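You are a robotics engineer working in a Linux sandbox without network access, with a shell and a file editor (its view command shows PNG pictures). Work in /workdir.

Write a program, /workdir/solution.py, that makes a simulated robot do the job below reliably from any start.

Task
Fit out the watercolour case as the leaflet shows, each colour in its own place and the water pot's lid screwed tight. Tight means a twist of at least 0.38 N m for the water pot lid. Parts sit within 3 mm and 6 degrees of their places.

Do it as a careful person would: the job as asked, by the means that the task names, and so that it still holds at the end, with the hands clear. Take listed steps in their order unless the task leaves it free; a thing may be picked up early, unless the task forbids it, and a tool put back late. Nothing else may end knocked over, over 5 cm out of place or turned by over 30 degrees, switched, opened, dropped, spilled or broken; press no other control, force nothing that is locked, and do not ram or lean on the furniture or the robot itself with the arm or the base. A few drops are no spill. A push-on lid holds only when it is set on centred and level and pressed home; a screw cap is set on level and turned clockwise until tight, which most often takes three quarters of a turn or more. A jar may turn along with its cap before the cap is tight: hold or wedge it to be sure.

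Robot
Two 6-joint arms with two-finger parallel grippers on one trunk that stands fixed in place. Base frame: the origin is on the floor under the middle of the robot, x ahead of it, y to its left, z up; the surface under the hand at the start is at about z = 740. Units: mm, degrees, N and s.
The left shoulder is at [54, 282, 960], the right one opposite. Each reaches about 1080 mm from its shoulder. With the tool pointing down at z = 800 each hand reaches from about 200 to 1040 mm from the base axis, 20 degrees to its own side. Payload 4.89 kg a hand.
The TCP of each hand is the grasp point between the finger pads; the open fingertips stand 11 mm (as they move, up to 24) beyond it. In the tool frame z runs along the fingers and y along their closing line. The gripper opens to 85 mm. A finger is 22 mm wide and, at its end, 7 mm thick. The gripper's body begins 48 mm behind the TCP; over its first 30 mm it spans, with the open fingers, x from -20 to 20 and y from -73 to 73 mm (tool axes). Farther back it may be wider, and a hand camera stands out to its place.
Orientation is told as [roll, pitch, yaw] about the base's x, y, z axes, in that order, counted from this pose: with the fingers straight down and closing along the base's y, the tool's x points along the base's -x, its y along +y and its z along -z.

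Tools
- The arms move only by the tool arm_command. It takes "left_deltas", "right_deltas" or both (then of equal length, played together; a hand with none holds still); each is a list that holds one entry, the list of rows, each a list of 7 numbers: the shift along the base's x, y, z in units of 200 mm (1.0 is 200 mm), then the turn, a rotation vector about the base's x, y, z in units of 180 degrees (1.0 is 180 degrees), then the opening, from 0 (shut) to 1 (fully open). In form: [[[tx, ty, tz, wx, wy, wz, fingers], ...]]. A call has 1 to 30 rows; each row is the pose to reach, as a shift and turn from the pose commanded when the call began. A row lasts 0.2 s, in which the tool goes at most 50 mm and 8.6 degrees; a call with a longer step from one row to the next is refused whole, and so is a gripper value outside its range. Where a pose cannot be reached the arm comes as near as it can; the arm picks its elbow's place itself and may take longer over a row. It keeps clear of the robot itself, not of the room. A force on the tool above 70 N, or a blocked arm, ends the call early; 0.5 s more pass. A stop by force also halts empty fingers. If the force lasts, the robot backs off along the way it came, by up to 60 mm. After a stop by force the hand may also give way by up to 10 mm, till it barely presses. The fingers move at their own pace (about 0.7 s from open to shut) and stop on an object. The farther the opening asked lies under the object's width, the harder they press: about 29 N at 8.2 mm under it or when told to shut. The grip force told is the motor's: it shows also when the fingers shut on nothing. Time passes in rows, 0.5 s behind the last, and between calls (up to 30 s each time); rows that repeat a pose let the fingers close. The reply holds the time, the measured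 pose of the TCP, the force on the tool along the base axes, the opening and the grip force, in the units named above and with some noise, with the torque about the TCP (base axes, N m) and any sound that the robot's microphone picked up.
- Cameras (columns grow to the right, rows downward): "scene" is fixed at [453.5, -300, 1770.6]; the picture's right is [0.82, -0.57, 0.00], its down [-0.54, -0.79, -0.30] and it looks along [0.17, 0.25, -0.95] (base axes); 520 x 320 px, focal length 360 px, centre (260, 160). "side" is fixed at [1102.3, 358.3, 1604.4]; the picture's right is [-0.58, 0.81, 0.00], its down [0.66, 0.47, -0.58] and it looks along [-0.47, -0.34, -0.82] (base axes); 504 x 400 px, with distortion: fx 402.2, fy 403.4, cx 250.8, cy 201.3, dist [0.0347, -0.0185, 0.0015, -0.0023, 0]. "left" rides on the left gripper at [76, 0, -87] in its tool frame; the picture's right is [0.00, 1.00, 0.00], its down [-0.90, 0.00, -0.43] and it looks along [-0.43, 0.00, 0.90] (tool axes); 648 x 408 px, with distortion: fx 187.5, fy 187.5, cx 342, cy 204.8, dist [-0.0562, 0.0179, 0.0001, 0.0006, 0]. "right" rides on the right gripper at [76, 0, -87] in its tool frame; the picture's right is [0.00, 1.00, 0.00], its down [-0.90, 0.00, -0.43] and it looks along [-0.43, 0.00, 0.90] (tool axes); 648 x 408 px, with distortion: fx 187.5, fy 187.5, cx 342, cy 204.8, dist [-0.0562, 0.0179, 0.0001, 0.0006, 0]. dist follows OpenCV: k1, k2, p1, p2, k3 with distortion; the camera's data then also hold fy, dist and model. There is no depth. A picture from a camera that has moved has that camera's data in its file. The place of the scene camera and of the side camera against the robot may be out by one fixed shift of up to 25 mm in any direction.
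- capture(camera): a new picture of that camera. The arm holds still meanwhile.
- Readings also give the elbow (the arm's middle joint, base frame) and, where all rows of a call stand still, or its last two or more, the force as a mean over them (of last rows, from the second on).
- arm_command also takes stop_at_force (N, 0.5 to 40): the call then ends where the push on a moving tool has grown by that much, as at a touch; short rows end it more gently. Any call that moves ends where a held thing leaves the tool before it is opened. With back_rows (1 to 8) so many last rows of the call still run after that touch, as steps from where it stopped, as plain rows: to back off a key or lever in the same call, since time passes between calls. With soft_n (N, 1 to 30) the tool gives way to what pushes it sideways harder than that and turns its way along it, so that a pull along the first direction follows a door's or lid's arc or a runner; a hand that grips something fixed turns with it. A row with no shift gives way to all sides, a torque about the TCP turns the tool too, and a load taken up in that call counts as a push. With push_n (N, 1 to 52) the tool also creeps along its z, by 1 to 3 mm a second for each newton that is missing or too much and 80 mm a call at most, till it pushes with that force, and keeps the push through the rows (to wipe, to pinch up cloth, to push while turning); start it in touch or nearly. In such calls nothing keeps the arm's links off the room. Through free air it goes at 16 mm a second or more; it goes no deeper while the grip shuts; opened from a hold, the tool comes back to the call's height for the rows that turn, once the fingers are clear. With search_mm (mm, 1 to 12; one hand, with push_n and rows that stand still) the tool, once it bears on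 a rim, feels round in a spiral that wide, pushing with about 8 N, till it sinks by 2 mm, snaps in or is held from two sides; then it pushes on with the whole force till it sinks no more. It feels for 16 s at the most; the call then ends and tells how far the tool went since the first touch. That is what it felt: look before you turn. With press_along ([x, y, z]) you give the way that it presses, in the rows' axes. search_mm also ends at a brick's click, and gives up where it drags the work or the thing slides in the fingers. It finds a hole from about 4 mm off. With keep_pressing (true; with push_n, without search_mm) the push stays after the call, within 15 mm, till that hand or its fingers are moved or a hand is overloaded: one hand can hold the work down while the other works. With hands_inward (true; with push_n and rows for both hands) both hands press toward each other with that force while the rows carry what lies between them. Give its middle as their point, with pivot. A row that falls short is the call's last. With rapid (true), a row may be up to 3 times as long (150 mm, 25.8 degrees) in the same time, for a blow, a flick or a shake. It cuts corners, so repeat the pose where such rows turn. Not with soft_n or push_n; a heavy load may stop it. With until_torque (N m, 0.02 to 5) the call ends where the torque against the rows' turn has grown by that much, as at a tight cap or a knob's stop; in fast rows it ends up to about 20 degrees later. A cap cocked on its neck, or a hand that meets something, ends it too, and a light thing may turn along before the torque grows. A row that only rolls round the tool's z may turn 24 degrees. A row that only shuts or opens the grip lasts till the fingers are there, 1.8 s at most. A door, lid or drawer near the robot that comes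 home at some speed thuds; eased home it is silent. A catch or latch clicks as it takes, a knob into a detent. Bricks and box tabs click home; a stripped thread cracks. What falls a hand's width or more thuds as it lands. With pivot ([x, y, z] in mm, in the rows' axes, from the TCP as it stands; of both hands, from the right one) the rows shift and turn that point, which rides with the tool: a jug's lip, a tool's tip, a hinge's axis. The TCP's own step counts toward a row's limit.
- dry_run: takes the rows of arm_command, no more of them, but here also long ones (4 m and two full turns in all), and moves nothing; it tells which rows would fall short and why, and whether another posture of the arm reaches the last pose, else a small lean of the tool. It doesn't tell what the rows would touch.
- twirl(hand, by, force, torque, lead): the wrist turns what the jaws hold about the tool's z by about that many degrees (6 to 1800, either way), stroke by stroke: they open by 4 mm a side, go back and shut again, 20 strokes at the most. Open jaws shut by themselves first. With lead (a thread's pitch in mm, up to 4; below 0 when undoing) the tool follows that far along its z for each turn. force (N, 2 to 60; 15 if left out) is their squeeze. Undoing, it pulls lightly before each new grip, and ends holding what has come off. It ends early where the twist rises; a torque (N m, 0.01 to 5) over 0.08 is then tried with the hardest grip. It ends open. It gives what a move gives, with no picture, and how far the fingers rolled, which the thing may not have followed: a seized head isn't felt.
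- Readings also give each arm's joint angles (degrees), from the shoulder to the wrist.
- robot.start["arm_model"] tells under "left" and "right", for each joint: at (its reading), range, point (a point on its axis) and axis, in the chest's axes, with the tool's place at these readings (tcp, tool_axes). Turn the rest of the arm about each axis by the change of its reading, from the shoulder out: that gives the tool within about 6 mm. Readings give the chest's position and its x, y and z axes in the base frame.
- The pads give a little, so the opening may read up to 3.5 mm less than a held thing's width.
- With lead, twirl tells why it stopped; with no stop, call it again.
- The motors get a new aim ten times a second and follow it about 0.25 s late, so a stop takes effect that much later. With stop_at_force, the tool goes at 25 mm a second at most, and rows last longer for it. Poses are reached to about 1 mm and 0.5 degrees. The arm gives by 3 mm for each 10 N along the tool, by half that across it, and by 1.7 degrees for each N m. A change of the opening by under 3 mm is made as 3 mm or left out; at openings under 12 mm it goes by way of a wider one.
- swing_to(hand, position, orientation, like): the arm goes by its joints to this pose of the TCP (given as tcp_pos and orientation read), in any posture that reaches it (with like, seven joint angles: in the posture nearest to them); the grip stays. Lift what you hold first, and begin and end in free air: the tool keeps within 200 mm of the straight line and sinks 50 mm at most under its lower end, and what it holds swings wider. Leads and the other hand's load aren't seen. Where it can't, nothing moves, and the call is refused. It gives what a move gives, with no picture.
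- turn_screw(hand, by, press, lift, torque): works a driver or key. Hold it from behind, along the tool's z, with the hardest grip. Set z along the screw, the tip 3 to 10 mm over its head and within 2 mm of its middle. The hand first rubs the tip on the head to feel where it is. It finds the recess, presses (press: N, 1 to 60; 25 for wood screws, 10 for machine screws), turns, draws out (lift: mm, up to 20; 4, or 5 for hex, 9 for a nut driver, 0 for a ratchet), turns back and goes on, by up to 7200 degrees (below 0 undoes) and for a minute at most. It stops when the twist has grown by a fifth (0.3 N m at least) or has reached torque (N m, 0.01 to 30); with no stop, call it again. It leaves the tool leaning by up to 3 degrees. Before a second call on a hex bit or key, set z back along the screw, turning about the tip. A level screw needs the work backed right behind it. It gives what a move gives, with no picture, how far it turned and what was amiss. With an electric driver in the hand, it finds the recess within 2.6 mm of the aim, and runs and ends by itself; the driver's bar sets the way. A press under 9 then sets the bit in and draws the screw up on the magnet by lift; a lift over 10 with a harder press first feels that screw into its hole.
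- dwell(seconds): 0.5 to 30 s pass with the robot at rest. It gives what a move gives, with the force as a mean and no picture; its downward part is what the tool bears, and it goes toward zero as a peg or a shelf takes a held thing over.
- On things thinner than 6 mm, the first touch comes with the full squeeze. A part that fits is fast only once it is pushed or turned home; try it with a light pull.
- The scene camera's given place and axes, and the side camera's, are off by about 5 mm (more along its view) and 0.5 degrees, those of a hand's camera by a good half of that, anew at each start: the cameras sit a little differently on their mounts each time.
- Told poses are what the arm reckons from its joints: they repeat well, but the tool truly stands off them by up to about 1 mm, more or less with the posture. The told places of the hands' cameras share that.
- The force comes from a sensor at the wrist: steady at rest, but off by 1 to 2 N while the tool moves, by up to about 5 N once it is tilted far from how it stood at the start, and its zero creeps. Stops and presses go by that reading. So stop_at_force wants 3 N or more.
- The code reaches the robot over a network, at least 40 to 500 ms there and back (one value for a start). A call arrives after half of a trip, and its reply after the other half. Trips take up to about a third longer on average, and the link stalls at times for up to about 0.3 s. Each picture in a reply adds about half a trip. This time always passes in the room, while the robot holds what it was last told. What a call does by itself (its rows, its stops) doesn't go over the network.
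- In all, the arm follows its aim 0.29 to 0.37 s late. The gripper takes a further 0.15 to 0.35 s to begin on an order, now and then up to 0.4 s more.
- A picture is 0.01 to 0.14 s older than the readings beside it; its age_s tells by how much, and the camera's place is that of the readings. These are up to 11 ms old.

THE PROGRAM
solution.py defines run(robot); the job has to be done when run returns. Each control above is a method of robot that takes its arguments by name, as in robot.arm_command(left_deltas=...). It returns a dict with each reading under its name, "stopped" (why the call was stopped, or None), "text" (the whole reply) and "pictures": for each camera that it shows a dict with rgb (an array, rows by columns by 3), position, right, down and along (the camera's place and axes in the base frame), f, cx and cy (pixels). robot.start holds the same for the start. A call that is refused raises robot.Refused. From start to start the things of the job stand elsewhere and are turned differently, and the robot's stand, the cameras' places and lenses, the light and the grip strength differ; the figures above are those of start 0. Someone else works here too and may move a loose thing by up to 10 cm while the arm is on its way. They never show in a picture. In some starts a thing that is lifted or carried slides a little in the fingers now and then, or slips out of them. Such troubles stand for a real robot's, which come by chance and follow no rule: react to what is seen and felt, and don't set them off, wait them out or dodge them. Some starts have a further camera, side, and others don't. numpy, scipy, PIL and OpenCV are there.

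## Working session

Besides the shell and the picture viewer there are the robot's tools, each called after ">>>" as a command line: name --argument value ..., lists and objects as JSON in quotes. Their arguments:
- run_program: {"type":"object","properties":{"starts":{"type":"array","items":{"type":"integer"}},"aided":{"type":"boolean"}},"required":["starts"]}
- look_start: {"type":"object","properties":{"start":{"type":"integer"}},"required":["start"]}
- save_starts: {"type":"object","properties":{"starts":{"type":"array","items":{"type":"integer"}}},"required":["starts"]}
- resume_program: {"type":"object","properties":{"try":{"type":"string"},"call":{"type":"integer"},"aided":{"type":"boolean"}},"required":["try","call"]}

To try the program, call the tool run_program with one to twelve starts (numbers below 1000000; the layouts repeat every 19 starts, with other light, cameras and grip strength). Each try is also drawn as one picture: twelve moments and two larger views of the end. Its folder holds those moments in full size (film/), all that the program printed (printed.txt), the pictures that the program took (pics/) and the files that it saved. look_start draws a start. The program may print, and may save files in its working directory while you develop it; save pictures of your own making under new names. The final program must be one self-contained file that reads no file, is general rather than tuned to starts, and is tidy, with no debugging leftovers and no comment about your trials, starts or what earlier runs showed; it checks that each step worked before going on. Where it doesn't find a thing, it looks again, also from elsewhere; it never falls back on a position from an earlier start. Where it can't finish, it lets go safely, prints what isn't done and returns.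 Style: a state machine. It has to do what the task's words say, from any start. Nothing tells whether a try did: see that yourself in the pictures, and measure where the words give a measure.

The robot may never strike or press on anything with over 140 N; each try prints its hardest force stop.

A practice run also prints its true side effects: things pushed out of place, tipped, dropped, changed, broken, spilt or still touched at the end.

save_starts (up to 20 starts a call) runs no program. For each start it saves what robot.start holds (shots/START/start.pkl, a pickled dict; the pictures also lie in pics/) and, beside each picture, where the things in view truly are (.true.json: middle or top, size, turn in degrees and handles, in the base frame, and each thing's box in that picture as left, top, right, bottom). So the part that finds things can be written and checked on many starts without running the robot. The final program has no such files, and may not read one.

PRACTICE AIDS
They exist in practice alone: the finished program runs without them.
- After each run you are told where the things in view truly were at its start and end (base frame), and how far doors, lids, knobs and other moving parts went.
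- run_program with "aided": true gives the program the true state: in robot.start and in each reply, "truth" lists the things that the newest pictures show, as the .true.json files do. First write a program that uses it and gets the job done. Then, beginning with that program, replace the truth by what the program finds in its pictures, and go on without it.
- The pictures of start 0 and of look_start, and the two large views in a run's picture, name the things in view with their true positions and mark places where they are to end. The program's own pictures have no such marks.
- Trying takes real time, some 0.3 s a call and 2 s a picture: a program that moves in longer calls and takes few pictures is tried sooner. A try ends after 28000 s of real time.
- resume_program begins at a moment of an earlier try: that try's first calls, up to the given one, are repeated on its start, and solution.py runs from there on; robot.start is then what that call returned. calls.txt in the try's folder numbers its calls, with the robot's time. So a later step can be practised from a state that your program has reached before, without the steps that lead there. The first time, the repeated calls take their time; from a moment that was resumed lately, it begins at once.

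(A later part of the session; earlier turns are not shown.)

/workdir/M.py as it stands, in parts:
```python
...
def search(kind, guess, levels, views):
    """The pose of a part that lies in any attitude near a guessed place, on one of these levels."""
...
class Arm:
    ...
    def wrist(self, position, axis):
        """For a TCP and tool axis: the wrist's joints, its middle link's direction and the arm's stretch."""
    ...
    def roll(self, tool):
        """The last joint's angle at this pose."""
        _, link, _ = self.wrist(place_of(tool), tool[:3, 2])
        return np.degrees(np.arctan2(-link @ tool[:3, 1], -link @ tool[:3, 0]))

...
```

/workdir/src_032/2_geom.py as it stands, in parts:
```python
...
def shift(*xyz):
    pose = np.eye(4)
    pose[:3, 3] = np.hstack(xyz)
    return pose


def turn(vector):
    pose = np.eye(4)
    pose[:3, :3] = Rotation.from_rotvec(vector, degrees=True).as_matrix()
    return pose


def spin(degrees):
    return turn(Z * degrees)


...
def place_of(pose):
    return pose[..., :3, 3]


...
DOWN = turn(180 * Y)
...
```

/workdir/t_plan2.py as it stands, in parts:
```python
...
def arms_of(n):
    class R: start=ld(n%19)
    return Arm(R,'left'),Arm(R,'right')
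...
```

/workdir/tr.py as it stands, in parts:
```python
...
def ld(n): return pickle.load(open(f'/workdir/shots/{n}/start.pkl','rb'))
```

>>> run_program --starts '[270,271,272,273,274,275,276,277,278,279]' --aided true

```text
start 270: the program crashed; ended at 939 s after 522 calls; force stops 0; side effects: none; picture: runs/032_start270/film.png
truly, at the start (base frame, mm): watercolour case middle [815.0, -10.0, 760.0], turned -90.0 degrees; pan rail middle [669.0, -364.0, 753.0], turned -111.0 degrees; white paint pan middle [720.0, 412.0, 756.0], turned -85.0 degrees; yellow paint pan middle [873.0, 264.0, 756.0], turned 173.0 degrees; orange paint pan middle [799.0, 218.0, 756.0], turned 79.0 degrees; red paint pan middle [620.0, 106.0, 749.0], turned -19.0 degrees; pink paint pan middle [703.0, 475.0, 747.0], turned -4.0 degrees; purple paint pan middle [727.0, 239.0, 756.0], turned -117.0 degrees; pan rail middle [750.0, -295.0, 753.0], turned -90.0 degrees; blue paint pan middle [668.0, 174.0, 756.0], turned -102.0 degrees; teal paint pan middle [724.0, 333.0, 756.0], turned 140.0 degrees; green paint pan middle [822.0, 445.0, 747.0], turned 78.0 degrees; beige paint pan middle [759.0, 455.0, 747.0], turned 67.0 degrees; brown paint pan middle [649.0, 237.0, 756.0], turned -16.0 degrees; black paint pan middle [685.0, 299.0, 756.0], turned -2.0 degrees; china mixing dish middle [891.0, -422.0, 756.0], turned 9.0 degrees
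truly, at the end (base frame, mm): watercolour case middle [815.0, -10.0, 760.0], turned -90.0 degrees; pan rail middle [799.0, 46.0, 761.0], turned -90.0 degrees; white paint pan middle [860.0, 110.0, 767.0], turned -90.0 degrees; yellow paint pan middle [860.0, 84.0, 767.0], turned 90.0 degrees; orange paint pan middle [860.0, 59.0, 767.0], turned 90.0 degrees; red paint pan middle [860.0, 33.0, 767.0], turned -90.0 degrees; pink paint pan middle [703.0, 475.0, 747.0], turned -4.0 degrees; purple paint pan middle [727.0, 239.0, 756.0], turned -117.0 degrees; pan rail middle [860.0, 46.0, 761.0], turned 90.0 degrees; blue paint pan middle [799.0, 111.0, 767.0], turned -90.0 degrees; teal paint pan middle [799.0, 85.0, 767.0], turned 91.0 degrees; green paint pan middle [822.0, 445.0, 747.0], turned 78.0 degrees; beige paint pan middle [759.0, 455.0, 747.0], turned 67.0 degrees; brown paint pan middle [649.0, 237.0, 756.0], turned -16.0 degrees; black paint pan middle [685.0, 299.0, 756.0], turned -2.0 degrees; china mixing dish middle [798.0, -98.0, 766.0], turned 90.0 degrees
Setback with the white pan: TEST DROP
Setback with the orange pan: TEST DROP
Setback with the orange pan: no way to take it
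Setback with the red pan: TEST DROP
Setback with the blue pan: TEST DROP
Setback with the teal pan: TEST DROP
Setback with the sponge: TEST DROP
Setback with the dish: TEST DROP
Setback with the water pot: TEST DROP
END, left: []
Traceback (most recent call last):
  File "solution.py", line 2282, in run
    raise RuntimeError('test build')
RuntimeError: test build

start 271: the program crashed; ended at 314 s after 181 calls; force stops 0; side effects: none; picture: runs/032_start271/film.png
truly, at the start (base frame, mm): watercolour case middle [715.0, -10.0, 760.0], turned -90.0 degrees; pan rail middle [580.0, -295.0, 753.0], turned -90.0 degrees; white paint pan middle [521.0, 423.0, 749.0], turned 50.0 degrees; yellow paint pan middle [803.0, 366.0, 756.0], turned -88.0 degrees; orange paint pan middle [732.0, 408.0, 756.0], turned 140.0 degrees; red paint pan middle [770.0, 252.0, 756.0], turned -141.0 degrees; pink paint pan middle [593.0, 351.0, 756.0], turned -55.0 degrees; purple paint pan middle [702.0, 329.0, 756.0], turned -47.0 degrees; pan rail middle [650.0, -295.0, 753.0], turned -90.0 degrees; blue paint pan middle [696.0, 266.0, 756.0], turned 67.0 degrees; teal paint pan middle [531.0, 94.0, 752.0], turned -112.0 degrees; green paint pan middle [532.0, 312.0, 753.0], turned 43.0 degrees; beige paint pan middle [740.0, 497.0, 747.0], turned 74.0 degrees; brown paint pan middle [571.0, 475.0, 747.0], turned 94.0 degrees; black paint pan middle [626.0, 444.0, 749.0], turned -133.0 degrees; china mixing dish middle [669.0, -434.0, 756.0], turned 24.0 degrees
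truly, at the end (base frame, mm): watercolour case middle [715.0, -10.0, 760.0], turned -90.0 degrees; pan rail middle [699.0, 46.0, 761.0], turned -90.0 degrees; white paint pan middle [521.0, 423.0, 749.0], turned 50.0 degrees; yellow paint pan middle [803.0, 366.0, 756.0], turned -88.0 degrees; orange paint pan middle [732.0, 408.0, 756.0], turned 140.0 degrees; red paint pan middle [770.0, 252.0, 756.0], turned -141.0 degrees; pink paint pan middle [593.0, 351.0, 756.0], turned -55.0 degrees; purple paint pan middle [702.0, 329.0, 756.0], turned -47.0 degrees; pan rail middle [760.0, 46.0, 761.0], turned -90.0 degrees; blue paint pan middle [696.0, 266.0, 756.0], turned 67.0 degrees; teal paint pan middle [530.0, 94.0, 752.0], turned -111.0 degrees; green paint pan middle [532.0, 312.0, 753.0], turned 43.0 degrees; beige paint pan middle [740.0, 497.0, 747.0], turned 74.0 degrees; brown paint pan middle [571.0, 475.0, 747.0], turned 94.0 degrees; black paint pan middle [626.0, 444.0, 749.0], turned -133.0 degrees; china mixing dish middle [669.0, -434.0, 756.0], turned 24.0 degrees
Setback with the back rail: it does not go into its seat
Setback with the white pan: the left arm fell short
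Setback with the white pan: the left arm fell short
Setback with the white pan: the left arm fell short
Setback with the white pan: the left arm fell short
Setback with the white pan: the left arm fell short
Setback with the white pan: the left arm fell short
Setback with the white pan: the left arm fell short
Setback with the white pan: the left arm fell short
Setback with the white pan: the left arm fell short
Setback with the white pan: the left arm fell short
Setback with the white pan: the left arm fell short
Setback with the white pan: the left arm fell short
Setback with the white pan: the left arm fell short
Setback with the white pan: the left arm fell short
Setback with the white pan: the left arm fell short
Setback with the white pan: the left arm fell short
Setback with the white pan: the left arm fell short
Setback with the white pan: the left arm fell short
Setback with the white pan: the left arm fell short
Setback with the white pan: the left arm fell short
Not done: white pan, yellow pan, orange pan, red pan, pink pan, purple pan, blue pan, teal pan, green pan, beige pan, brown pan, black pan, sponge, dish, water pot, lid, brush.
Traceback (most recent call last):
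  File "solution.py", line 2282, in run
    raise RuntimeError('test build')
RuntimeError: test build

start 272: the program crashed; ended at 874 s after 535 calls; force stops 0; side effects: none; picture: runs/032_start272/film.png
truly, at the start (base frame, mm): watercolour case middle [815.0, 40.0, 760.0], turned -90.0 degrees; pan rail middle [680.0, -245.0, 753.0], turned -90.0 degrees; white paint pan middle [827.0, 382.0, 756.0], turned 87.0 degrees; yellow paint pan middle [739.0, 523.0, 747.0], turned -63.0 degrees; orange paint pan middle [881.0, 486.0, 749.0], turned -15.0 degrees; red paint pan middle [632.0, 156.0, 753.0], turned -67.0 degrees; pink paint pan middle [641.0, 460.0, 756.0], turned 59.0 degrees; purple paint pan middle [629.0, 329.0, 752.0], turned 38.0 degrees; pan rail middle [760.0, -350.0, 753.0], turned 69.0 degrees; blue paint pan middle [692.0, 176.0, 756.0], turned -149.0 degrees; teal paint pan middle [816.0, 442.0, 756.0], turned 136.0 degrees; green paint pan middle [903.0, 361.0, 756.0], turned -177.0 degrees; beige paint pan middle [715.0, 339.0, 756.0], turned 79.0 degrees; brown paint pan middle [814.0, 283.0, 756.0], turned -79.0 degrees; black paint pan middle [877.0, 427.0, 756.0], turned 136.0 degrees; china mixing dish middle [861.0, -372.0, 756.0], turned -63.0 degrees
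truly, at the end (base frame, mm): watercolour case middle [815.0, 40.0, 760.0], turned -90.0 degrees; pan rail middle [860.0, 96.0, 761.0], turned -90.0 degrees; white paint pan middle [861.0, 161.0, 767.0], turned 89.0 degrees; yellow paint pan middle [860.0, 135.0, 767.0], turned -90.0 degrees; orange paint pan middle [860.0, 108.0, 767.0], turned 90.0 degrees; red paint pan middle [861.0, 83.0, 767.0], turned -90.0 degrees; pink paint pan middle [641.0, 460.0, 756.0], turned 59.0 degrees; purple paint pan middle [629.0, 329.0, 752.0], turned 37.0 degrees; pan rail middle [800.0, 96.0, 761.0], turned 90.0 degrees; blue paint pan middle [799.0, 160.0, 767.0], turned -90.0 degrees; teal paint pan middle [799.0, 135.0, 767.0], turned 90.0 degrees; green paint pan middle [903.0, 361.0, 756.0], turned -177.0 degrees; beige paint pan middle [715.0, 339.0, 756.0], turned 79.0 degrees; brown paint pan middle [814.0, 283.0, 756.0], turned -79.0 degrees; black paint pan middle [877.0, 427.0, 756.0], turned 136.0 degrees; china mixing dish middle [798.0, -48.0, 764.0], turned -90.0 degrees
Setback with the back rail: stopped in row 5 (left hand): the held thing left the tool; the commanded pose is now the measured one
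Setback with the yellow pan: TEST DROP
Setback with the yellow pan: no way to take it
Setback with the orange pan: TEST DROP
Setback with the red pan: TEST DROP
Setback with the blue pan: TEST DROP
Setback with the teal pan: it is not where it was seen
Setback with the teal pan: TEST DROP
Setback with the sponge: TEST DROP
Setback with the dish: TEST DROP
Setback with the water pot: TEST DROP
Setback with the brush: TEST DROP
END, left: []
Traceback (most recent call last):
  File "solution.py", line 2282, in run
    raise RuntimeError('test build')
RuntimeError: test build

start 273: the program crashed; ended at 1243 s after 646 calls; force stops 0; side effects: none; picture: runs/032_start273/film.png
truly, at the start (base frame, mm): watercolour case middle [665.0, -10.0, 760.0], turned -90.0 degrees; pan rail middle [530.0, -295.0, 753.0], turned -90.0 degrees; white paint pan middle [769.0, 186.0, 756.0], turned -101.0 degrees; yellow paint pan middle [561.0, 343.0, 756.0], turned 6.0 degrees; orange paint pan middle [663.0, 409.0, 756.0], turned 30.0 degrees; red paint pan middle [561.0, 229.0, 756.0], turned 69.0 degrees; pink paint pan middle [500.0, 329.0, 756.0], turned -80.0 degrees; purple paint pan middle [616.0, 425.0, 754.0], turned -129.0 degrees; pan rail middle [600.0, -295.0, 753.0], turned -90.0 degrees; blue paint pan middle [630.0, 274.0, 756.0], turned -84.0 degrees; teal paint pan middle [485.0, 285.0, 754.0], turned -120.0 degrees; green paint pan middle [553.0, 439.0, 747.0], turned -176.0 degrees; beige paint pan middle [728.0, 411.0, 756.0], turned -81.0 degrees; brown paint pan middle [672.0, 462.0, 747.0], turned 157.0 degrees; black paint pan middle [722.0, 318.0, 756.0], turned -87.0 degrees; china mixing dish middle [673.0, -409.0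, 756.0], turned -30.0 degrees
truly, at the end (base frame, mm): watercolour case middle [665.0, -10.0, 760.0], turned -90.0 degrees; pan rail middle [649.0, 46.0, 761.0], turned -90.0 degrees; white paint pan middle [710.0, 110.0, 767.0], turned 90.0 degrees; yellow paint pan middle [710.0, 84.0, 767.0], turned 90.0 degrees; orange paint pan middle [710.0, 59.0, 767.0], turned 90.0 degrees; red paint pan middle [710.0, 32.0, 767.0], turned 90.0 degrees; pink paint pan middle [500.0, 329.0, 756.0], turned -80.0 degrees; purple paint pan middle [616.0, 426.0, 753.0], turned -127.0 degrees; pan rail middle [710.0, 46.0, 761.0], turned -90.0 degrees; blue paint pan middle [649.0, 110.0, 767.0], turned -90.0 degrees; teal paint pan middle [649.0, 85.0, 767.0], turned -90.0 degrees; green paint pan middle [553.0, 439.0, 747.0], turned -176.0 degrees; beige paint pan middle [631.0, 199.0, 756.0], turned -90.0 degrees; brown paint pan middle [672.0, 462.0, 747.0], turned 157.0 degrees; black paint pan middle [722.0, 318.0, 756.0], turned -87.0 degrees; china mixing dish middle [648.0, -99.0, 764.0], turned 90.0 degrees
Setback with the back rail: TEST DROP
Setback with the white pan: TEST DROP
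Setback with the white pan: no way to take it
Setback with the white pan: no way to take it
Setback with the white pan: no way to take it
Setback with the white pan: no way to take it
Setback with the white pan: no way to take it
Setback with the yellow pan: TEST DROP
Setback with the orange pan: TEST DROP
Setback with the red pan: TEST DROP
Setback with the blue pan: TEST DROP
Setback with the teal pan: TEST DROP
Setback with the sponge: TEST DROP
Setback with the dish: TEST DROP
Setback with the water pot: TEST DROP
Setback with the brush: TEST DROP
END, left: []
Traceback (most recent call last):
  File "solution.py", line 2282, in run
    raise RuntimeError('test build')
RuntimeError: test build

start 274: the program crashed; ended at 1050 s after 672 calls; force stops 0; side effects: none; picture: runs/032_start274/film.png
truly, at the start (base frame, mm): watercolour case middle [815.0, 40.0, 760.0], turned -90.0 degrees; pan rail middle [689.0, -296.0, 753.0], turned -96.0 degrees; white paint pan middle [645.0, 433.0, 756.0], turned 141.0 degrees; yellow paint pan middle [679.0, 158.0, 756.0], turned -103.0 degrees; orange paint pan middle [897.0, 227.0, 756.0], turned 104.0 degrees; red paint pan middle [728.0, 279.0, 756.0], turned -137.0 degrees; pink paint pan middle [753.0, 348.0, 756.0], turned -176.0 degrees; purple paint pan middle [866.0, 372.0, 756.0], turned -109.0 degrees; pan rail middle [750.0, -245.0, 753.0], turned -90.0 degrees; blue paint pan middle [799.0, 329.0, 756.0], turned 176.0 degrees; teal paint pan middle [837.0, 476.0, 754.0], turned -45.0 degrees; green paint pan middle [647.0, 271.0, 756.0], turned 167.0 degrees; beige paint pan middle [643.0, 488.0, 747.0], turned 81.0 degrees; brown paint pan middle [628.0, 319.0, 747.0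], turned 0.0 degrees; black paint pan middle [890.0, 433.0, 756.0], turned -13.0 degrees; china mixing dish middle [831.0, -351.0, 756.0], turned 100.0 degrees
truly, at the end (base frame, mm): watercolour case middle [815.0, 40.0, 760.0], turned -90.0 degrees; pan rail middle [800.0, 97.0, 761.0], turned -90.0 degrees; white paint pan middle [861.0, 161.0, 767.0], turned 91.0 degrees; yellow paint pan middle [860.0, 134.0, 767.0], turned -90.0 degrees; orange paint pan middle [861.0, 109.0, 767.0], turned 90.0 degrees; red paint pan middle [860.0, 83.0, 767.0], turned -89.0 degrees; pink paint pan middle [753.0, 348.0, 756.0], turned -176.0 degrees; purple paint pan middle [866.0, 372.0, 756.0], turned -109.0 degrees; pan rail middle [861.0, 96.0, 761.0], turned 90.0 degrees; blue paint pan middle [799.0, 161.0, 767.0], turned 90.0 degrees; teal paint pan middle [799.0, 135.0, 767.0], turned -90.0 degrees; green paint pan middle [647.0, 271.0, 756.0], turned 167.0 degrees; beige paint pan middle [643.0, 488.0, 747.0], turned 81.0 degrees; brown paint pan middle [628.0, 319.0, 747.0], turned 0.0 degrees; black paint pan middle [890.0, 433.0, 756.0], turned -13.0 degrees; china mixing dish middle [798.0, -48.0, 764.0], turned 90.0 degrees
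Setback with the front rail: TEST DROP
Setback with the front rail: the grip missed
Setback with the front rail: the grip missed
Setback with the front rail: it is not where it was seen
Setback with the white pan: TEST DROP
Setback with the yellow pan: TEST DROP
Setback with the orange pan: TEST DROP
Setback with the red pan: TEST DROP
Setback with the teal pan: TEST DROP
Setback with the dish: TEST DROP
Setback with the water pot: TEST DROP
Setback with the brush: TEST DROP
END, left: []
Traceback (most recent call last):
  File "solution.py", line 2282, in run
    raise RuntimeError('test build')
RuntimeError: test build

start 275: the program crashed; ended at 1109 s after 583 calls; force stops 0; side effects: none; picture: runs/032_start275/film.png
truly, at the start (base frame, mm): watercolour case middle [715.0, -160.0, 760.0], turned -90.0 degrees; pan rail middle [580.0, -445.0, 753.0], turned -90.0 degrees; white paint pan middle [772.0, 132.0, 756.0], turned 115.0 degrees; yellow paint pan middle [625.0, 41.0, 756.0], turned 71.0 degrees; orange paint pan middle [738.0, 343.0, 747.0], turned 170.0 degrees; red paint pan middle [571.0, 54.0, 756.0], turned 5.0 degrees; pink paint pan middle [523.0, 137.0, 749.0], turned 36.0 degrees; purple paint pan middle [734.0, 63.0, 756.0], turned 133.0 degrees; pan rail middle [650.0, -445.0, 753.0], turned -90.0 degrees; blue paint pan middle [564.0, -20.0, 756.0], turned -173.0 degrees; teal paint pan middle [739.0, 209.0, 756.0], turned 30.0 degrees; green paint pan middle [595.0, 157.0, 756.0], turned -168.0 degrees; beige paint pan middle [701.0, 156.0, 756.0], turned -125.0 degrees; brown paint pan middle [559.0, 264.0, 756.0], turned -137.0 degrees; black paint pan middle [519.0, 203.0, 749.0], turned -94.0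 degrees; china mixing dish middle [782.0, -423.0, 756.0], turned 121.0 degrees
truly, at the end (base frame, mm): watercolour case middle [715.0, -160.0, 760.0], turned -90.0 degrees; pan rail middle [699.0, -104.0, 761.0], turned -90.0 degrees; white paint pan middle [761.0, -39.0, 767.0], turned 90.0 degrees; yellow paint pan middle [760.0, -64.0, 767.0], turned 90.0 degrees; orange paint pan middle [760.0, -90.0, 767.0], turned 90.0 degrees; red paint pan middle [761.0, -117.0, 767.0], turned 90.0 degrees; pink paint pan middle [661.0, 225.0, 756.0], turned 180.0 degrees; purple paint pan middle [734.0, 63.0, 756.0], turned 133.0 degrees; pan rail middle [760.0, -104.0, 761.0], turned -90.0 degrees; blue paint pan middle [699.0, -39.0, 767.0], turned -90.0 degrees; teal paint pan middle [698.0, -65.0, 767.0], turned -90.0 degrees; green paint pan middle [595.0, 157.0, 756.0], turned -168.0 degrees; beige paint pan middle [701.0, 156.0, 756.0], turned -125.0 degrees; brown paint pan middle [559.0, 264.0, 756.0], turned -137.0 degrees; black paint pan middle [611.0, 225.0, 756.0], turned 180.0 degrees; china mixing dish middle [698.0, -248.0, 764.0], turned 90.0 degrees
Setback with the white pan: TEST DROP
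Setback with the yellow pan: TEST DROP
Setback with the orange pan: TEST DROP
Setback with the red pan: TEST DROP
Setback with the blue pan: TEST DROP
Setback with the blue pan: it is not where it was seen
Setback with the sponge: TEST DROP
Setback with the dish: TEST DROP
Setback with the dish: it is not where it was seen
Setback with the water pot: TEST DROP
Setback with the brush: TEST DROP
END, left: []
Traceback (most recent call last):
  File "solution.py", line 2282, in run
    raise RuntimeError('test build')
RuntimeError: test build

start 276: the program crashed; ended at 900 s after 511 calls; force stops 0; side effects: none; picture: runs/032_start276/film.png
truly, at the start (base frame, mm): watercolour case middle [665.0, 40.0, 760.0], turned -90.0 degrees; pan rail middle [499.0, -294.0, 753.0], turned -101.0 degrees; white paint pan middle [563.0, 464.0, 756.0], turned 34.0 degrees; yellow paint pan middle [651.0, 393.0, 756.0], turned 106.0 degrees; orange paint pan middle [591.0, 516.0, 747.0], turned -18.0 degrees; red paint pan middle [642.0, 344.0, 756.0], turned 117.0 degrees; pink paint pan middle [493.0, 386.0, 756.0], turned 163.0 degrees; purple paint pan middle [745.0, 545.0, 747.0], turned -87.0 degrees; pan rail middle [606.0, -349.0, 753.0], turned 75.0 degrees; blue paint pan middle [514.0, 437.0, 756.0], turned -167.0 degrees; teal paint pan middle [690.0, 515.0, 747.0], turned -84.0 degrees; green paint pan middle [579.0, 340.0, 756.0], turned -12.0 degrees; beige paint pan middle [601.0, 273.0, 756.0], turned -161.0 degrees; brown paint pan middle [724.0, 462.0, 756.0], turned 33.0 degrees; black paint pan middle [513.0, 197.0, 756.0], turned -79.0 degrees; china mixing dish middle [728.0, -377.0, 756.0], turned -120.0 degrees
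truly, at the end (base frame, mm): watercolour case middle [665.0, 40.0, 760.0], turned -90.0 degrees; pan rail middle [710.0, 96.0, 761.0], turned -90.0 degrees; white paint pan middle [709.0, 161.0, 767.0], turned -90.0 degrees; yellow paint pan middle [710.0, 135.0, 767.0], turned 91.0 degrees; orange paint pan middle [710.0, 110.0, 767.0], turned -90.0 degrees; red paint pan middle [710.0, 83.0, 767.0], turned -89.0 degrees; pink paint pan middle [493.0, 386.0, 756.0], turned 163.0 degrees; purple paint pan middle [745.0, 545.0, 747.0], turned -87.0 degrees; pan rail middle [649.0, 96.0, 761.0], turned 90.0 degrees; blue paint pan middle [649.0, 161.0, 767.0], turned 90.0 degrees; teal paint pan middle [649.0, 135.0, 767.0], turned -90.0 degrees; green paint pan middle [579.0, 340.0, 756.0], turned -12.0 degrees; beige paint pan middle [601.0, 273.0, 756.0], turned -161.0 degrees; brown paint pan middle [724.0, 462.0, 756.0], turned 33.0 degrees; black paint pan middle [513.0, 197.0, 756.0], turned -79.0 degrees; china mixing dish middle [648.0, -48.0, 764.0], turned -90.0 degrees
Setback with the white pan: TEST DROP
Setback with the white pan: no way to take it
Setback with the orange pan: TEST DROP
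Setback with the red pan: TEST DROP
Setback with the teal pan: TEST DROP
Setback with the sponge: TEST DROP
Setback with the dish: stopped in row 5 (right hand): the held thing left the tool; the commanded pose is now the measured one
Setback with the dish: TEST DROP
END, left: []
Traceback (most recent call last):
  File "solution.py", line 2282, in run
    raise RuntimeError('test build')
RuntimeError: test build

start 277: the program crashed; ended at 748 s after 417 calls; force stops 0; side effects: none; picture: runs/032_start277/film.png
truly, at the start (base frame, mm): watercolour case middle [715.0, 40.0, 760.0], turned -90.0 degrees; pan rail middle [578.0, -314.0, 753.0], turned 80.0 degrees; white paint pan middle [749.0, 248.0, 756.0], turned 116.0 degrees; yellow paint pan middle [562.0, 210.0, 756.0], turned 115.0 degrees; orange paint pan middle [529.0, 423.0, 752.0], turned 109.0 degrees; red paint pan middle [799.0, 508.0, 747.0], turned -169.0 degrees; pink paint pan middle [712.0, 426.0, 756.0], turned -132.0 degrees; purple paint pan middle [667.0, 292.0, 756.0], turned 160.0 degrees; pan rail middle [650.0, -245.0, 753.0], turned -90.0 degrees; blue paint pan middle [622.0, 541.0, 747.0], turned -95.0 degrees; teal paint pan middle [568.0, 164.0, 756.0], turned 45.0 degrees; green paint pan middle [576.0, 256.0, 756.0], turned 98.0 degrees; beige paint pan middle [687.0, 541.0, 747.0], turned 48.0 degrees; brown paint pan middle [785.0, 437.0, 756.0], turned 124.0 degrees; black paint pan middle [713.0, 296.0, 756.0], turned 97.0 degrees; china mixing dish middle [752.0, -360.0, 756.0], turned -94.0 degrees
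truly, at the end (base frame, mm): watercolour case middle [715.0, 40.0, 760.0], turned -90.0 degrees; pan rail middle [699.0, 96.0, 761.0], turned 90.0 degrees; white paint pan middle [760.0, 160.0, 767.0], turned 90.0 degrees; yellow paint pan middle [760.0, 135.0, 767.0], turned 90.0 degrees; orange paint pan middle [760.0, 108.0, 767.0], turned 90.0 degrees; red paint pan middle [760.0, 82.0, 767.0], turned 90.0 degrees; pink paint pan middle [712.0, 426.0, 756.0], turned -132.0 degrees; purple paint pan middle [667.0, 292.0, 756.0], turned 160.0 degrees; pan rail middle [760.0, 96.0, 761.0], turned -90.0 degrees; blue paint pan middle [698.0, 160.0, 767.0], turned -90.0 degrees; teal paint pan middle [699.0, 134.0, 767.0], turned 90.0 degrees; green paint pan middle [576.0, 256.0, 756.0], turned 98.0 degrees; beige paint pan middle [687.0, 541.0, 747.0], turned 48.0 degrees; brown paint pan middle [785.0, 437.0, 756.0], turned 124.0 degrees; black paint pan middle [713.0, 296.0, 756.0], turned 97.0 degrees; china mixing dish middle [698.0, -48.0, 764.0], turned -91.0 degrees
Setback with the white pan: TEST DROP
Setback with the red pan: TEST DROP
Setback with the blue pan: TEST DROP
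Setback with the teal pan: TEST DROP
Setback with the dish: TEST DROP
Setback with the brush: TEST DROP
Setback with the brush: the grip missed
END, left: []
Traceback (most recent call last):
  File "solution.py", line 2282, in run
    raise RuntimeError('test build')
RuntimeError: test build

start 278: the program crashed; ended at 1094 s after 635 calls; force stops 0; side effects: none; picture: runs/032_start278/film.png
truly, at the start (base frame, mm): watercolour case middle [665.0, -60.0, 760.0], turned -90.0 degrees; pan rail middle [530.0, -345.0, 753.0], turned -90.0 degrees; white paint pan middle [668.0, 164.0, 756.0], turned -1.0 degrees; yellow paint pan middle [475.0, 268.0, 747.0], turned 23.0 degrees; orange paint pan middle [538.0, 314.0, 756.0], turned -64.0 degrees; red paint pan middle [587.0, 139.0, 756.0], turned 56.0 degrees; pink paint pan middle [643.0, 386.0, 751.0], turned 164.0 degrees; purple paint pan middle [481.0, 34.0, 752.0], turned 53.0 degrees; pan rail middle [599.0, -322.0, 753.0], turned 103.0 degrees; blue paint pan middle [740.0, 381.0, 747.0], turned 89.0 degrees; teal paint pan middle [710.0, 271.0, 756.0], turned 32.0 degrees; green paint pan middle [743.0, 324.0, 756.0], turned 94.0 degrees; beige paint pan middle [555.0, 207.0, 756.0], turned 177.0 degrees; brown paint pan middle [651.0, 116.0, 756.0], turned 91.0 degrees; black paint pan middle [483.0, 389.0, 747.0], turned -48.0 degrees; china mixing dish middle [662.0, -471.0, 756.0], turned -177.0 degrees
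truly, at the end (base frame, mm): watercolour case middle [664.0, -60.0, 760.0], turned -90.0 degrees; pan rail middle [648.0, -4.0, 761.0], turned -90.0 degrees; white paint pan middle [709.0, 61.0, 767.0], turned 91.0 degrees; yellow paint pan middle [710.0, 35.0, 767.0], turned 91.0 degrees; orange paint pan middle [710.0, 10.0, 767.0], turned -90.0 degrees; red paint pan middle [710.0, -16.0, 767.0], turned 90.0 degrees; pink paint pan middle [645.0, 387.0, 751.0], turned 161.0 degrees; purple paint pan middle [480.0, 34.0, 752.0], turned 53.0 degrees; pan rail middle [710.0, -4.0, 761.0], turned 90.0 degrees; blue paint pan middle [647.0, 61.0, 767.0], turned 91.0 degrees; teal paint pan middle [648.0, 35.0, 767.0], turned 91.0 degrees; green paint pan middle [743.0, 324.0, 756.0], turned 94.0 degrees; beige paint pan middle [555.0, 207.0, 756.0], turned 177.0 degrees; brown paint pan middle [651.0, 116.0, 756.0], turned 91.0 degrees; black paint pan middle [483.0, 389.0, 747.0], turned -48.0 degrees; china mixing dish middle [647.0, -148.0, 764.0], turned -90.0 degrees
Setback with the white pan: TEST DROP
Setback with the yellow pan: TEST DROP
Setback with the orange pan: TEST DROP
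Setback with the orange pan: it does not go into its seat
Setback with the red pan: TEST DROP
Setback with the blue pan: TEST DROP
Setback with the teal pan: TEST DROP
Setback with the sponge: TEST DROP
Setback with the brush: TEST DROP
END, left: []
Traceback (most recent call last):
  File "solution.py", line 2282, in run
    raise RuntimeError('test build')
RuntimeError: test build

start 279: the program crashed; ended at 1117 s after 607 calls; force stops 0; side effects: none; picture: runs/032_start279/film.png
truly, at the start (base frame, mm): watercolour case middle [815.0, -160.0, 760.0], turned -90.0 degrees; pan rail middle [715.0, -581.0, 753.0], turned 13.0 degrees; white paint pan middle [850.0, 315.0, 747.0], turned 133.0 degrees; yellow paint pan middle [651.0, -22.0, 756.0], turned 168.0 degrees; orange paint pan middle [765.0, 180.0, 756.0], turned -74.0 degrees; red paint pan middle [823.0, 24.0, 756.0], turned 171.0 degrees; pink paint pan middle [666.0, 47.0, 756.0], turned -76.0 degrees; purple paint pan middle [669.0, 261.0, 756.0], turned -22.0 degrees; pan rail middle [706.0, -447.0, 753.0], turned 82.0 degrees; blue paint pan middle [799.0, 290.0, 747.0], turned 107.0 degrees; teal paint pan middle [731.0, 33.0, 756.0], turned 51.0 degrees; green paint pan middle [842.0, 161.0, 756.0], turned 15.0 degrees; beige paint pan middle [890.0, 21.0, 756.0], turned -111.0 degrees; brown paint pan middle [825.0, 103.0, 756.0], turned -52.0 degrees; black paint pan middle [895.0, 148.0, 756.0], turned 126.0 degrees; china mixing dish middle [874.0, -517.0, 756.0], turned -177.0 degrees
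truly, at the end (base frame, mm): watercolour case middle [815.0, -160.0, 760.0], turned -90.0 degrees; pan rail middle [861.0, -104.0, 761.0], turned 90.0 degrees; white paint pan middle [861.0, -39.0, 767.0], turned -90.0 degrees; yellow paint pan middle [860.0, -65.0, 767.0], turned 90.0 degrees; orange paint pan middle [860.0, -90.0, 767.0], turned -90.0 degrees; red paint pan middle [860.0, -117.0, 767.0], turned 90.0 degrees; pink paint pan middle [666.0, 47.0, 756.0], turned -76.0 degrees; purple paint pan middle [669.0, 261.0, 756.0], turned -22.0 degrees; pan rail middle [799.0, -104.0, 761.0], turned 90.0 degrees; blue paint pan middle [799.0, -39.0, 767.0], turned -90.0 degrees; teal paint pan middle [800.0, -65.0, 767.0], turned 90.0 degrees; green paint pan middle [842.0, 161.0, 756.0], turned 15.0 degrees; beige paint pan middle [680.0, 138.0, 756.0], turned -150.0 degrees; brown paint pan middle [825.0, 103.0, 756.0], turned -52.0 degrees; black paint pan middle [895.0, 148.0, 756.0], turned 126.0 degrees; china mixing dish middle [798.0, -248.0, 764.0], turned -90.0 degrees
Setback with the back rail: TEST DROP
Setback with the white pan: TEST DROP
Setback with the yellow pan: TEST DROP
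Setback with the orange pan: TEST DROP
Setback with the red pan: TEST DROP
Setback with the blue pan: it is not where it was seen
Setback with the blue pan: TEST DROP
Setback with the teal pan: TEST DROP
Setback with the sponge: TEST DROP
Setback with the water pot: TEST DROP
Setback with the brush: TEST DROP
END, left: []
Traceback (most recent call last):
  File "solution.py", line 2282, in run
    raise RuntimeError('test build')
RuntimeError: test build
```

```bash
cd /workdir; grep -v "^ *[0-9.]* *   [a-z]* \(pan\|rail\|pot\)\|pic" runs/032_start271/log.txt | awk 'NR>=1' | grep -n "" | sed -n '/check front rail/,$p' | cut -c1-230 | head -70
```

```text
139: 252.7 check front rail cpu22
140: 252.7 seek front rail cpu22
141: 256.7    #146 r 16  o44 [479.4, -519.8, 1049.6] [0.2, 0.2, 0.1] F [0.6, 0.4, 0.3] T [-0.05, 0.09, -0.01] w 44.1 0.0  
142: 260.5    #147 l 15  o85 [700.7, -20.7, 852.2] [0.2, -0.4, -0.4] F [-0.3, 0.2, 0.1] T [-0.05, -0.03, 0.01] w 85.0 0.1  
143: 262.5    #149 l 4  o85 [701.1, 112.0, 852.1] [0.1, -0.4, -0.4] F [-0.4, 0.0, -0.1] T [0.02, -0.03, -0.01] w 85.0 0.0  
144: 264.4    #151 l 4  o85 [810.1, 111.7, 851.8] [0.2, -0.3, 0.1] F [0.4, 0.1, -0.2] T [0.0, 0.05, -0.02] w 85.0 0.1  
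145: 266.3    #153 l 4  o85 [810.3, -20.2, 851.4] [0.2, -0.4, -0.4] F [0.0, 0.3, -0.3] T [-0.02, -0.01, 0.01] w 85.0 0.0  
146: 266.3   NOTSEATED back rail 2
147: 266.3   case (715.7 -9.8 748.9|t0.0 y-0.0) mounts [array([ 1.9,  3.1, -0.7]), array([-0.2,  0.1, -5.4])]
148: 266.3      sponge (779.8 -209.9 758.9|t0.0 y-0.7) 0.69  
149: 266.3      dish (669.3 -434.1 756.4|t0.0 y23.9) 0.60  
150: 266.3      lid (714.9 -245.5 755.4|t0.0 y-9.7) 0.60  
151: 266.3      brush (571.4 12.5 762.6|t0.0 y-89.9) 0.88  
152: 266.3 look back rail cpu25
153: 272.7    #155 l 13  o51 [796.4, -49.8, 847.1] [0.2, -0.4, -89.9] F [-0.1, 0.2, 0.1] T [0.01, 0.0, 0.0] w 51.1 0.0  
154: 274.6    #157 l 4  o51 [760.7, 45.9, 826.7] [0.2, -0.4, -89.9] F [0.2, -0.5, 0.1] T [0.09, 0.01, -0.02] w 51.1 0.2  
155: 274.6   seen (760.7 45.7 761.0|t0.0 y90.0) 0.68 TRUE pan rail e[ 0.7 -0.3 -0. ] t0 y-90.0 plan left seat (760.7 45.7 781.8|t0.0 h-90.0) > (760.7 45.7 781.8|t0.0 h-90.0) w37/51
156: 274.6 look white pan cpu26
157: 281.0    #159 l 24  o44 [561.0, 235.9, 824.4] [-11.5, -8.7, 59.0] F [1.1, -0.7, 0.7] T [0.14, 0.18, 0.02] w 44.5 0.0  
158: 285.1    #160 l 21  o44 [422.7, 366.5, 824.1] [-5.0, 23.4, 173.8] F [0.9, -1.4, 0.7] T [0.2, 0.15, 0.06] w 44.5 0.0  left hand out of reach, approached as far as the arm can: row 17 (row 17: the arm would meet the robot's bod
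159: 285.1   SETBACK the left arm fell short
160: 285.1 recover white pan cpu26
161: 285.1 look white pan cpu26
162: 286.3    #161 l 3  o44 [422.7, 366.5, 824.0] [-5.1, 23.3, 173.7] F [0.8, -1.3, 0.2] T [0.19, 0.11, 0.06] w 44.5 0.1  left hand out of reach, approached as far as the arm can: row 1 (row 1: the arm would meet the robot's body;
163: 286.3   SETBACK the left arm fell short
164: 286.3 recover white pan cpu26
165: 286.3 look white pan cpu26
166: 287.4    #162 l 3  o44 [422.7, 366.5, 824.0] [-5.1, 23.3, 173.7] F [0.7, -1.5, 0.4] T [0.22, 0.12, 0.07] w 44.5 0.1  left hand out of reach, approached as far as the arm can: row 1 (row 1: the arm would meet the robot's body;
167: 287.4   SETBACK the left arm fell short
168: 287.4 recover white pan cpu26
169: 287.4 look white pan cpu26
170: 288.6    #163 l 3  o44 [422.7, 366.5, 824.0] [-5.1, 23.3, 173.7] F [0.8, -1.3, 0.3] T [0.2, 0.13, 0.06] w 44.5 0.1  left hand out of reach, approached as far as the arm can: row 1 (row 1: the arm would meet the robot's body; 
171: 288.6   SETBACK the left arm fell short
172: 288.6 recover white pan cpu27
173: 288.6 look white pan cpu27
174: 289.9    #164 l 3  o44 [422.7, 366.5, 824.0] [-5.1, 23.3, 173.7] F [0.7, -1.4, 0.4] T [0.2, 0.11, 0.07] w 44.5 0.1  left hand out of reach, approached as far as the arm can: row 1 (row 1: the arm would meet the robot's body; 
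175: 289.9   SETBACK the left arm fell short
176: 289.9 recover white pan cpu27
177: 289.9 look white pan cpu27
178: 291.0    #165 l 3  o44 [422.7, 366.5, 824.0] [-5.1, 23.3, 173.7] F [0.8, -1.3, 0.2] T [0.19, 0.12, 0.06] w 44.5 0.0  left hand out of reach, approached as far as the arm can: row 1 (row 1: the arm would meet the robot's body;
179: 291.0   SETBACK the left arm fell short
180: 291.0 recover white pan cpu27
181: 291.0 look white pan cpu27
182: 292.2    #166 l 3  o44 [422.7, 366.5, 824.0] [-5.1, 23.3, 173.7] F [0.8, -1.2, 0.3] T [0.19, 0.13, 0.06] w 44.5 0.1  left hand out of reach, approached as far as the arm can: row 1 (row 1: the arm would meet the robot's body;
183: 292.2   SETBACK the left arm fell short
184: 292.2 recover white pan cpu27
185: 292.2 look white pan cpu27
186: 293.3    #167 l 3  o44 [422.7, 366.5, 824.0] [-5.1, 23.3, 173.7] F [0.9, -1.4, 0.4] T [0.19, 0.14, 0.07] w 44.5 0.0  left hand out of reach, approached as far as the arm can: row 1 (row 1: the arm would meet the robot's body;
187: 293.3   SETBACK the left arm fell short
188: 293.3 recover white pan cpu27
189: 293.3 look white pan cpu27
190: 294.5    #168 l 3  o44 [422.7, 366.5, 824.0] [-5.1, 23.3, 173.7] F [0.8, -1.4, 0.4] T [0.2, 0.13, 0.06] w 44.5 0.1  left hand out of reach, approached as far as the arm can: row 1 (row 1: the arm would meet the robot's body; 
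191: 294.5   SETBACK the left arm fell short
192: 294.5 recover white pan cpu28
193: 294.5 look white pan cpu28
194: 295.7    #169 l 3  o44 [422.7, 366.5, 824.0] [-5.1, 23.3, 173.7] F [1.2, -1.2, 0.2] T [0.19, 0.17, 0.05] w 44.5 0.1  left hand out of reach, approached as far as the arm can: row 1 (row 1: the arm would meet the robot's body;
195: 295.7   SETBACK the left arm fell short
196: 295.7 recover white pan cpu28
197: 295.7 look white pan cpu28
198: 296.9    #170 l 3  o44 [422.7, 366.5, 824.0] [-5.1, 23.3, 173.7] F [0.6, -1.2, 0.2] T [0.18, 0.09, 0.06] w 44.5 0.0  left hand out of reach, approached as far as the arm can: row 1 (row 1: the arm would meet the robot's body;
199: 296.9   SETBACK the left arm fell short
200: 296.9 recover white pan cpu28
201: 296.9 look white pan cpu28
202: 298.1    #171 l 3  o44 [422.7, 366.5, 824.0] [-5.1, 23.3, 173.7] F [0.8, -1.0, 0.4] T [0.15, 0.14, 0.05] w 44.5 0.1  left hand out of reach, approached as far as the arm can: row 1 (row 1: the arm would meet the robot's body;
203: 298.1   SETBACK the left arm fell short
204: 298.1 recover white pan cpu28
205: 298.1 look white pan cpu28
206: 299.2    #172 l 3  o44 [422.7, 366.5, 824.0] [-5.1, 23.3, 173.7] F [0.8, -1.3, 0.5] T [0.19, 0.14, 0.06] w 44.5 0.0  left hand out of reach, approached as far as the arm can: row 1 (row 1: the arm would meet the robot's body;
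207: 299.2   SETBACK the left arm fell short
208: 299.2 recover white pan cpu28
```

View /workdir/runs/032_start271/film.png

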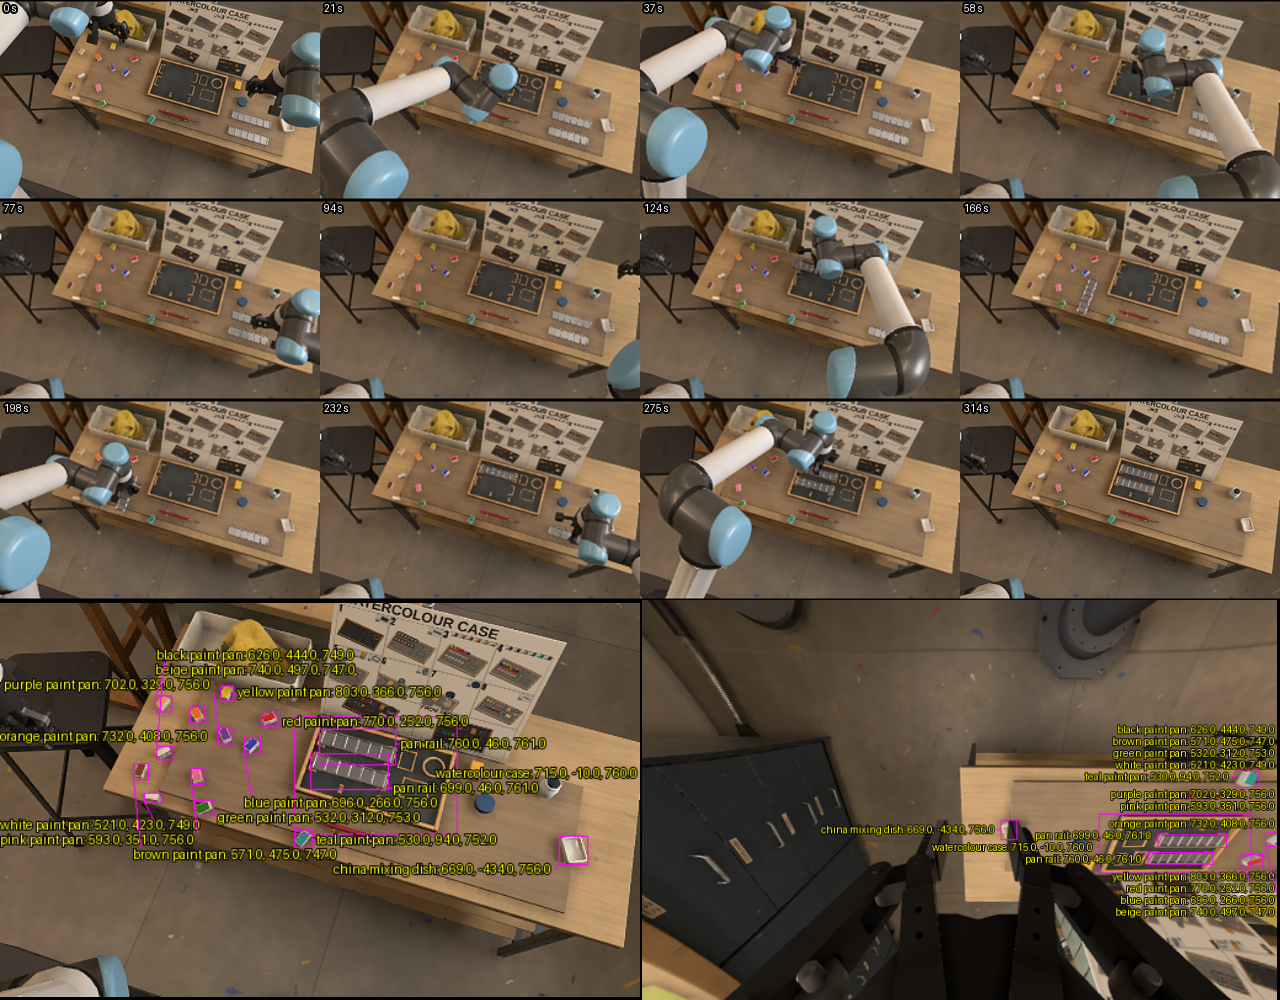

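```bash
cd /workdir && export OMP_NUM_THREADS=1; grep -h "out of reach" runs/032_start271/log.txt | head -2; grep -l "out of reach" runs/*/log.txt; grep -h "out of reach" runs/0[12]*/log.txt | cut -c1-400 | head; grep -n "white pan (" runs/032_start271/log.txt | head -3; grep -n "def heading_of" -A6 src/2_geom.py; python - <<'E'
from dev import *
from tr import ld
s=ld(5); print(s['arm_model']['left'])
# closest wrist-to-shoulder distances reached in earlier runs
import re,glob
from t_plan2 import arms_of
L,R=arms_of(5); rows=[]
for f in glob.glob('runs/0[23]*/log.txt'):
    for l in open(f):
        m=re.search(r'#\d+ ([lr]) \d+ .*?o\d+ (\[.*?\]) (\[.*?\]) F',l)
        if m:
            p,o=eval(m[2]),eval(m[3])
            if p[0]>560: continue
            T=shift(p)@spin(o[2])@turn(o[1]*Y)@turn(o[0]*X)@DOWN; a=L if m[1]=='l' else R
            j,link,st=a.wrist(place_of(T),T[:3,2]); rows.append((round(st),round(np.hypot(*(j[0]-a.shoulder)[:2])),j[0].round().tolist(),m[1],p,o,round(a.roll(T)),'SHORT' if 'out of reach' in l else '',f[5:17]))
rows.sort(key=lambda r:r[0]); seen=set()
for r in rows[:60]:
    k=(r[0]//4,r[3],r[7])
    if k not in seen: seen.add(k); print(*r)
print(len(rows),[r[0] for r in rows[::400]])
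E
```

```text
 285.1    #160 l 21  o44 [422.7, 366.5, 824.1] [-5.0, 23.4, 173.8] F [0.9, -1.4, 0.7] T [0.2, 0.15, 0.06] w 44.5 0.0  left hand out of reach, approached as far as the arm can: row 17 (row 17: the arm would meet the robot's body; short by 4.0 mm and 3.0 degrees)
 286.3    #161 l 3  o44 [422.7, 366.5, 824.0] [-5.1, 23.3, 173.7] F [0.8, -1.3, 0.2] T [0.19, 0.11, 0.06] w 44.5 0.1  left hand out of reach, approached as far as the arm can: row 1 (row 1: the arm would meet the robot's body; short by 18.0 mm and 5.0 degrees)
runs/030_start245/log.txt
runs/032_start271/log.txt
79:  94.0      white pan (521.7 424.0 749.4|t90.0 y5.8) 0.75 ? 
142: 176.6      white pan (521.7 424.0 749.4|t90.0 y5.8) 0.75 ? 
199: 219.9      white pan (521.7 424.0 749.4|t90.0 y5.8) 0.75 ? 
189:def heading_of(tool):
190-    """The tool's yaw, once it is stood upright."""
191-    return yaw_of(swing(tool[:3, 2], -Z) @ tool @ DOWN)
{'at': [-8.16, 0.88, 0.0, 106.78, 107.68, 90.02, -8.12], 'range': [[-170.0, 170.0], [-95.0, 112.0], [0.0, 0.0], [2.0, 164.0], [-66.0, 273.0], [-170.0, 170.0], [-175.0, 175.0]], 'point': [[60.0, 420.0, 0.0], [79.6, 283.4, 0.0], [79.6, 283.4, 0.0], [67.5, 414.0, 425.0], [437.2, 467.0, 306.0], [455.2, 341.3, 306.0], [554.2, 355.5, 206.1]], 'axis': [[0.0, 0.0, -1.0], [-0.1419, 0.9899, 0.0], [0.0, 0.0, 0.0], [-0.1419, 0.9899, 0.0], [0.1419, -0.9899, 0.0], [0.9899, 0.1419, 0.0004], [-0.0003, -0.0005, 1.0]], 'slides': [False, False, False, False, False, False, False], 'tcp': [554.3, 355.6, 64.0], 'tool_axes': [[-1.0, -0.0007, -0.0003], [-0.0007, 1.0, 0.0005], [0.0003, 0.0005, -1.0]]}
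153 273 [325.0, 356.0, 1045.0] l [422.7, 366.5, 824.1] [-5.0, 23.4, 173.8] 160 SHORT 032_start271
181 294 [351.0, 378.0, 1056.0] l [471.4, 381.7, 845.5] [-25.0, -16.7, 60.0] 40  032_start273
186 304 [335.0, 291.0, 1014.0] l [455.3, 285.5, 804.2] [-26.0, -15.0, 59.4] 55  032_start273
188 305 [331.0, 280.0, 1023.0] l [451.4, 284.0, 812.9] [-25.0, -16.7, 60.1] 57  032_start273
192 311 [343.0, 291.0, 1016.0] l [458.0, 285.9, 803.8] [24.9, 14.4, -120.9] -125  022_start102
198 316 [344.0, 282.0, 1018.0] l [456.8, 284.1, 804.5] [23.4, 15.6, -120.8] -123  027_start216
202 319 [371.0, 493.0, 1046.0] l [445.8, 500.9, 816.5] [-17.7, 4.2, 109.3] 73  022_start106
205 321 [353.0, 290.0, 1015.0] l [473.1, 284.7, 805.1] [-26.0, -15.0, 59.4] 56  032_start273
209 324 [357.0, 290.0, 986.0] l [473.1, 285.8, 773.4] [24.9, 14.6, -120.8] -124  024_start121
215 331 [361.0, 282.0, 987.0] l [474.0, 284.3, 773.0] [23.4, 15.6, -120.8] -124  027_start216
226 340 [313.0, 193.0, 1035.0] l [429.2, 188.7, 822.4] [24.7, 15.1, -121.4] -108  024_start121
230 345 [312.0, 185.0, 1032.0] l [430.6, 186.2, 821.7] [24.9, 16.2, -120.4] -106  027_start216
240 355 [358.0, 227.0, 1034.0] l [457.4, 225.0, 813.6] [16.5, 18.1, -137.3] -130  027_start214
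245 360 [404.0, 314.0, 1034.0] l [503.8, 312.8, 813.6] [16.5, 18.1, -137.3] -144  027_start214
248 365 [425.0, 421.0, 1032.0] l [509.2, 423.2, 805.2] [-19.4, 6.4, 108.8] 89  025_start201
252 366 [346.0, 192.0, 1031.0] l [452.6, 187.1, 813.4] [15.4, -21.3, -39.6] -21  025_start205
2178 [153, 365, 393, 453, 455, 506]
```

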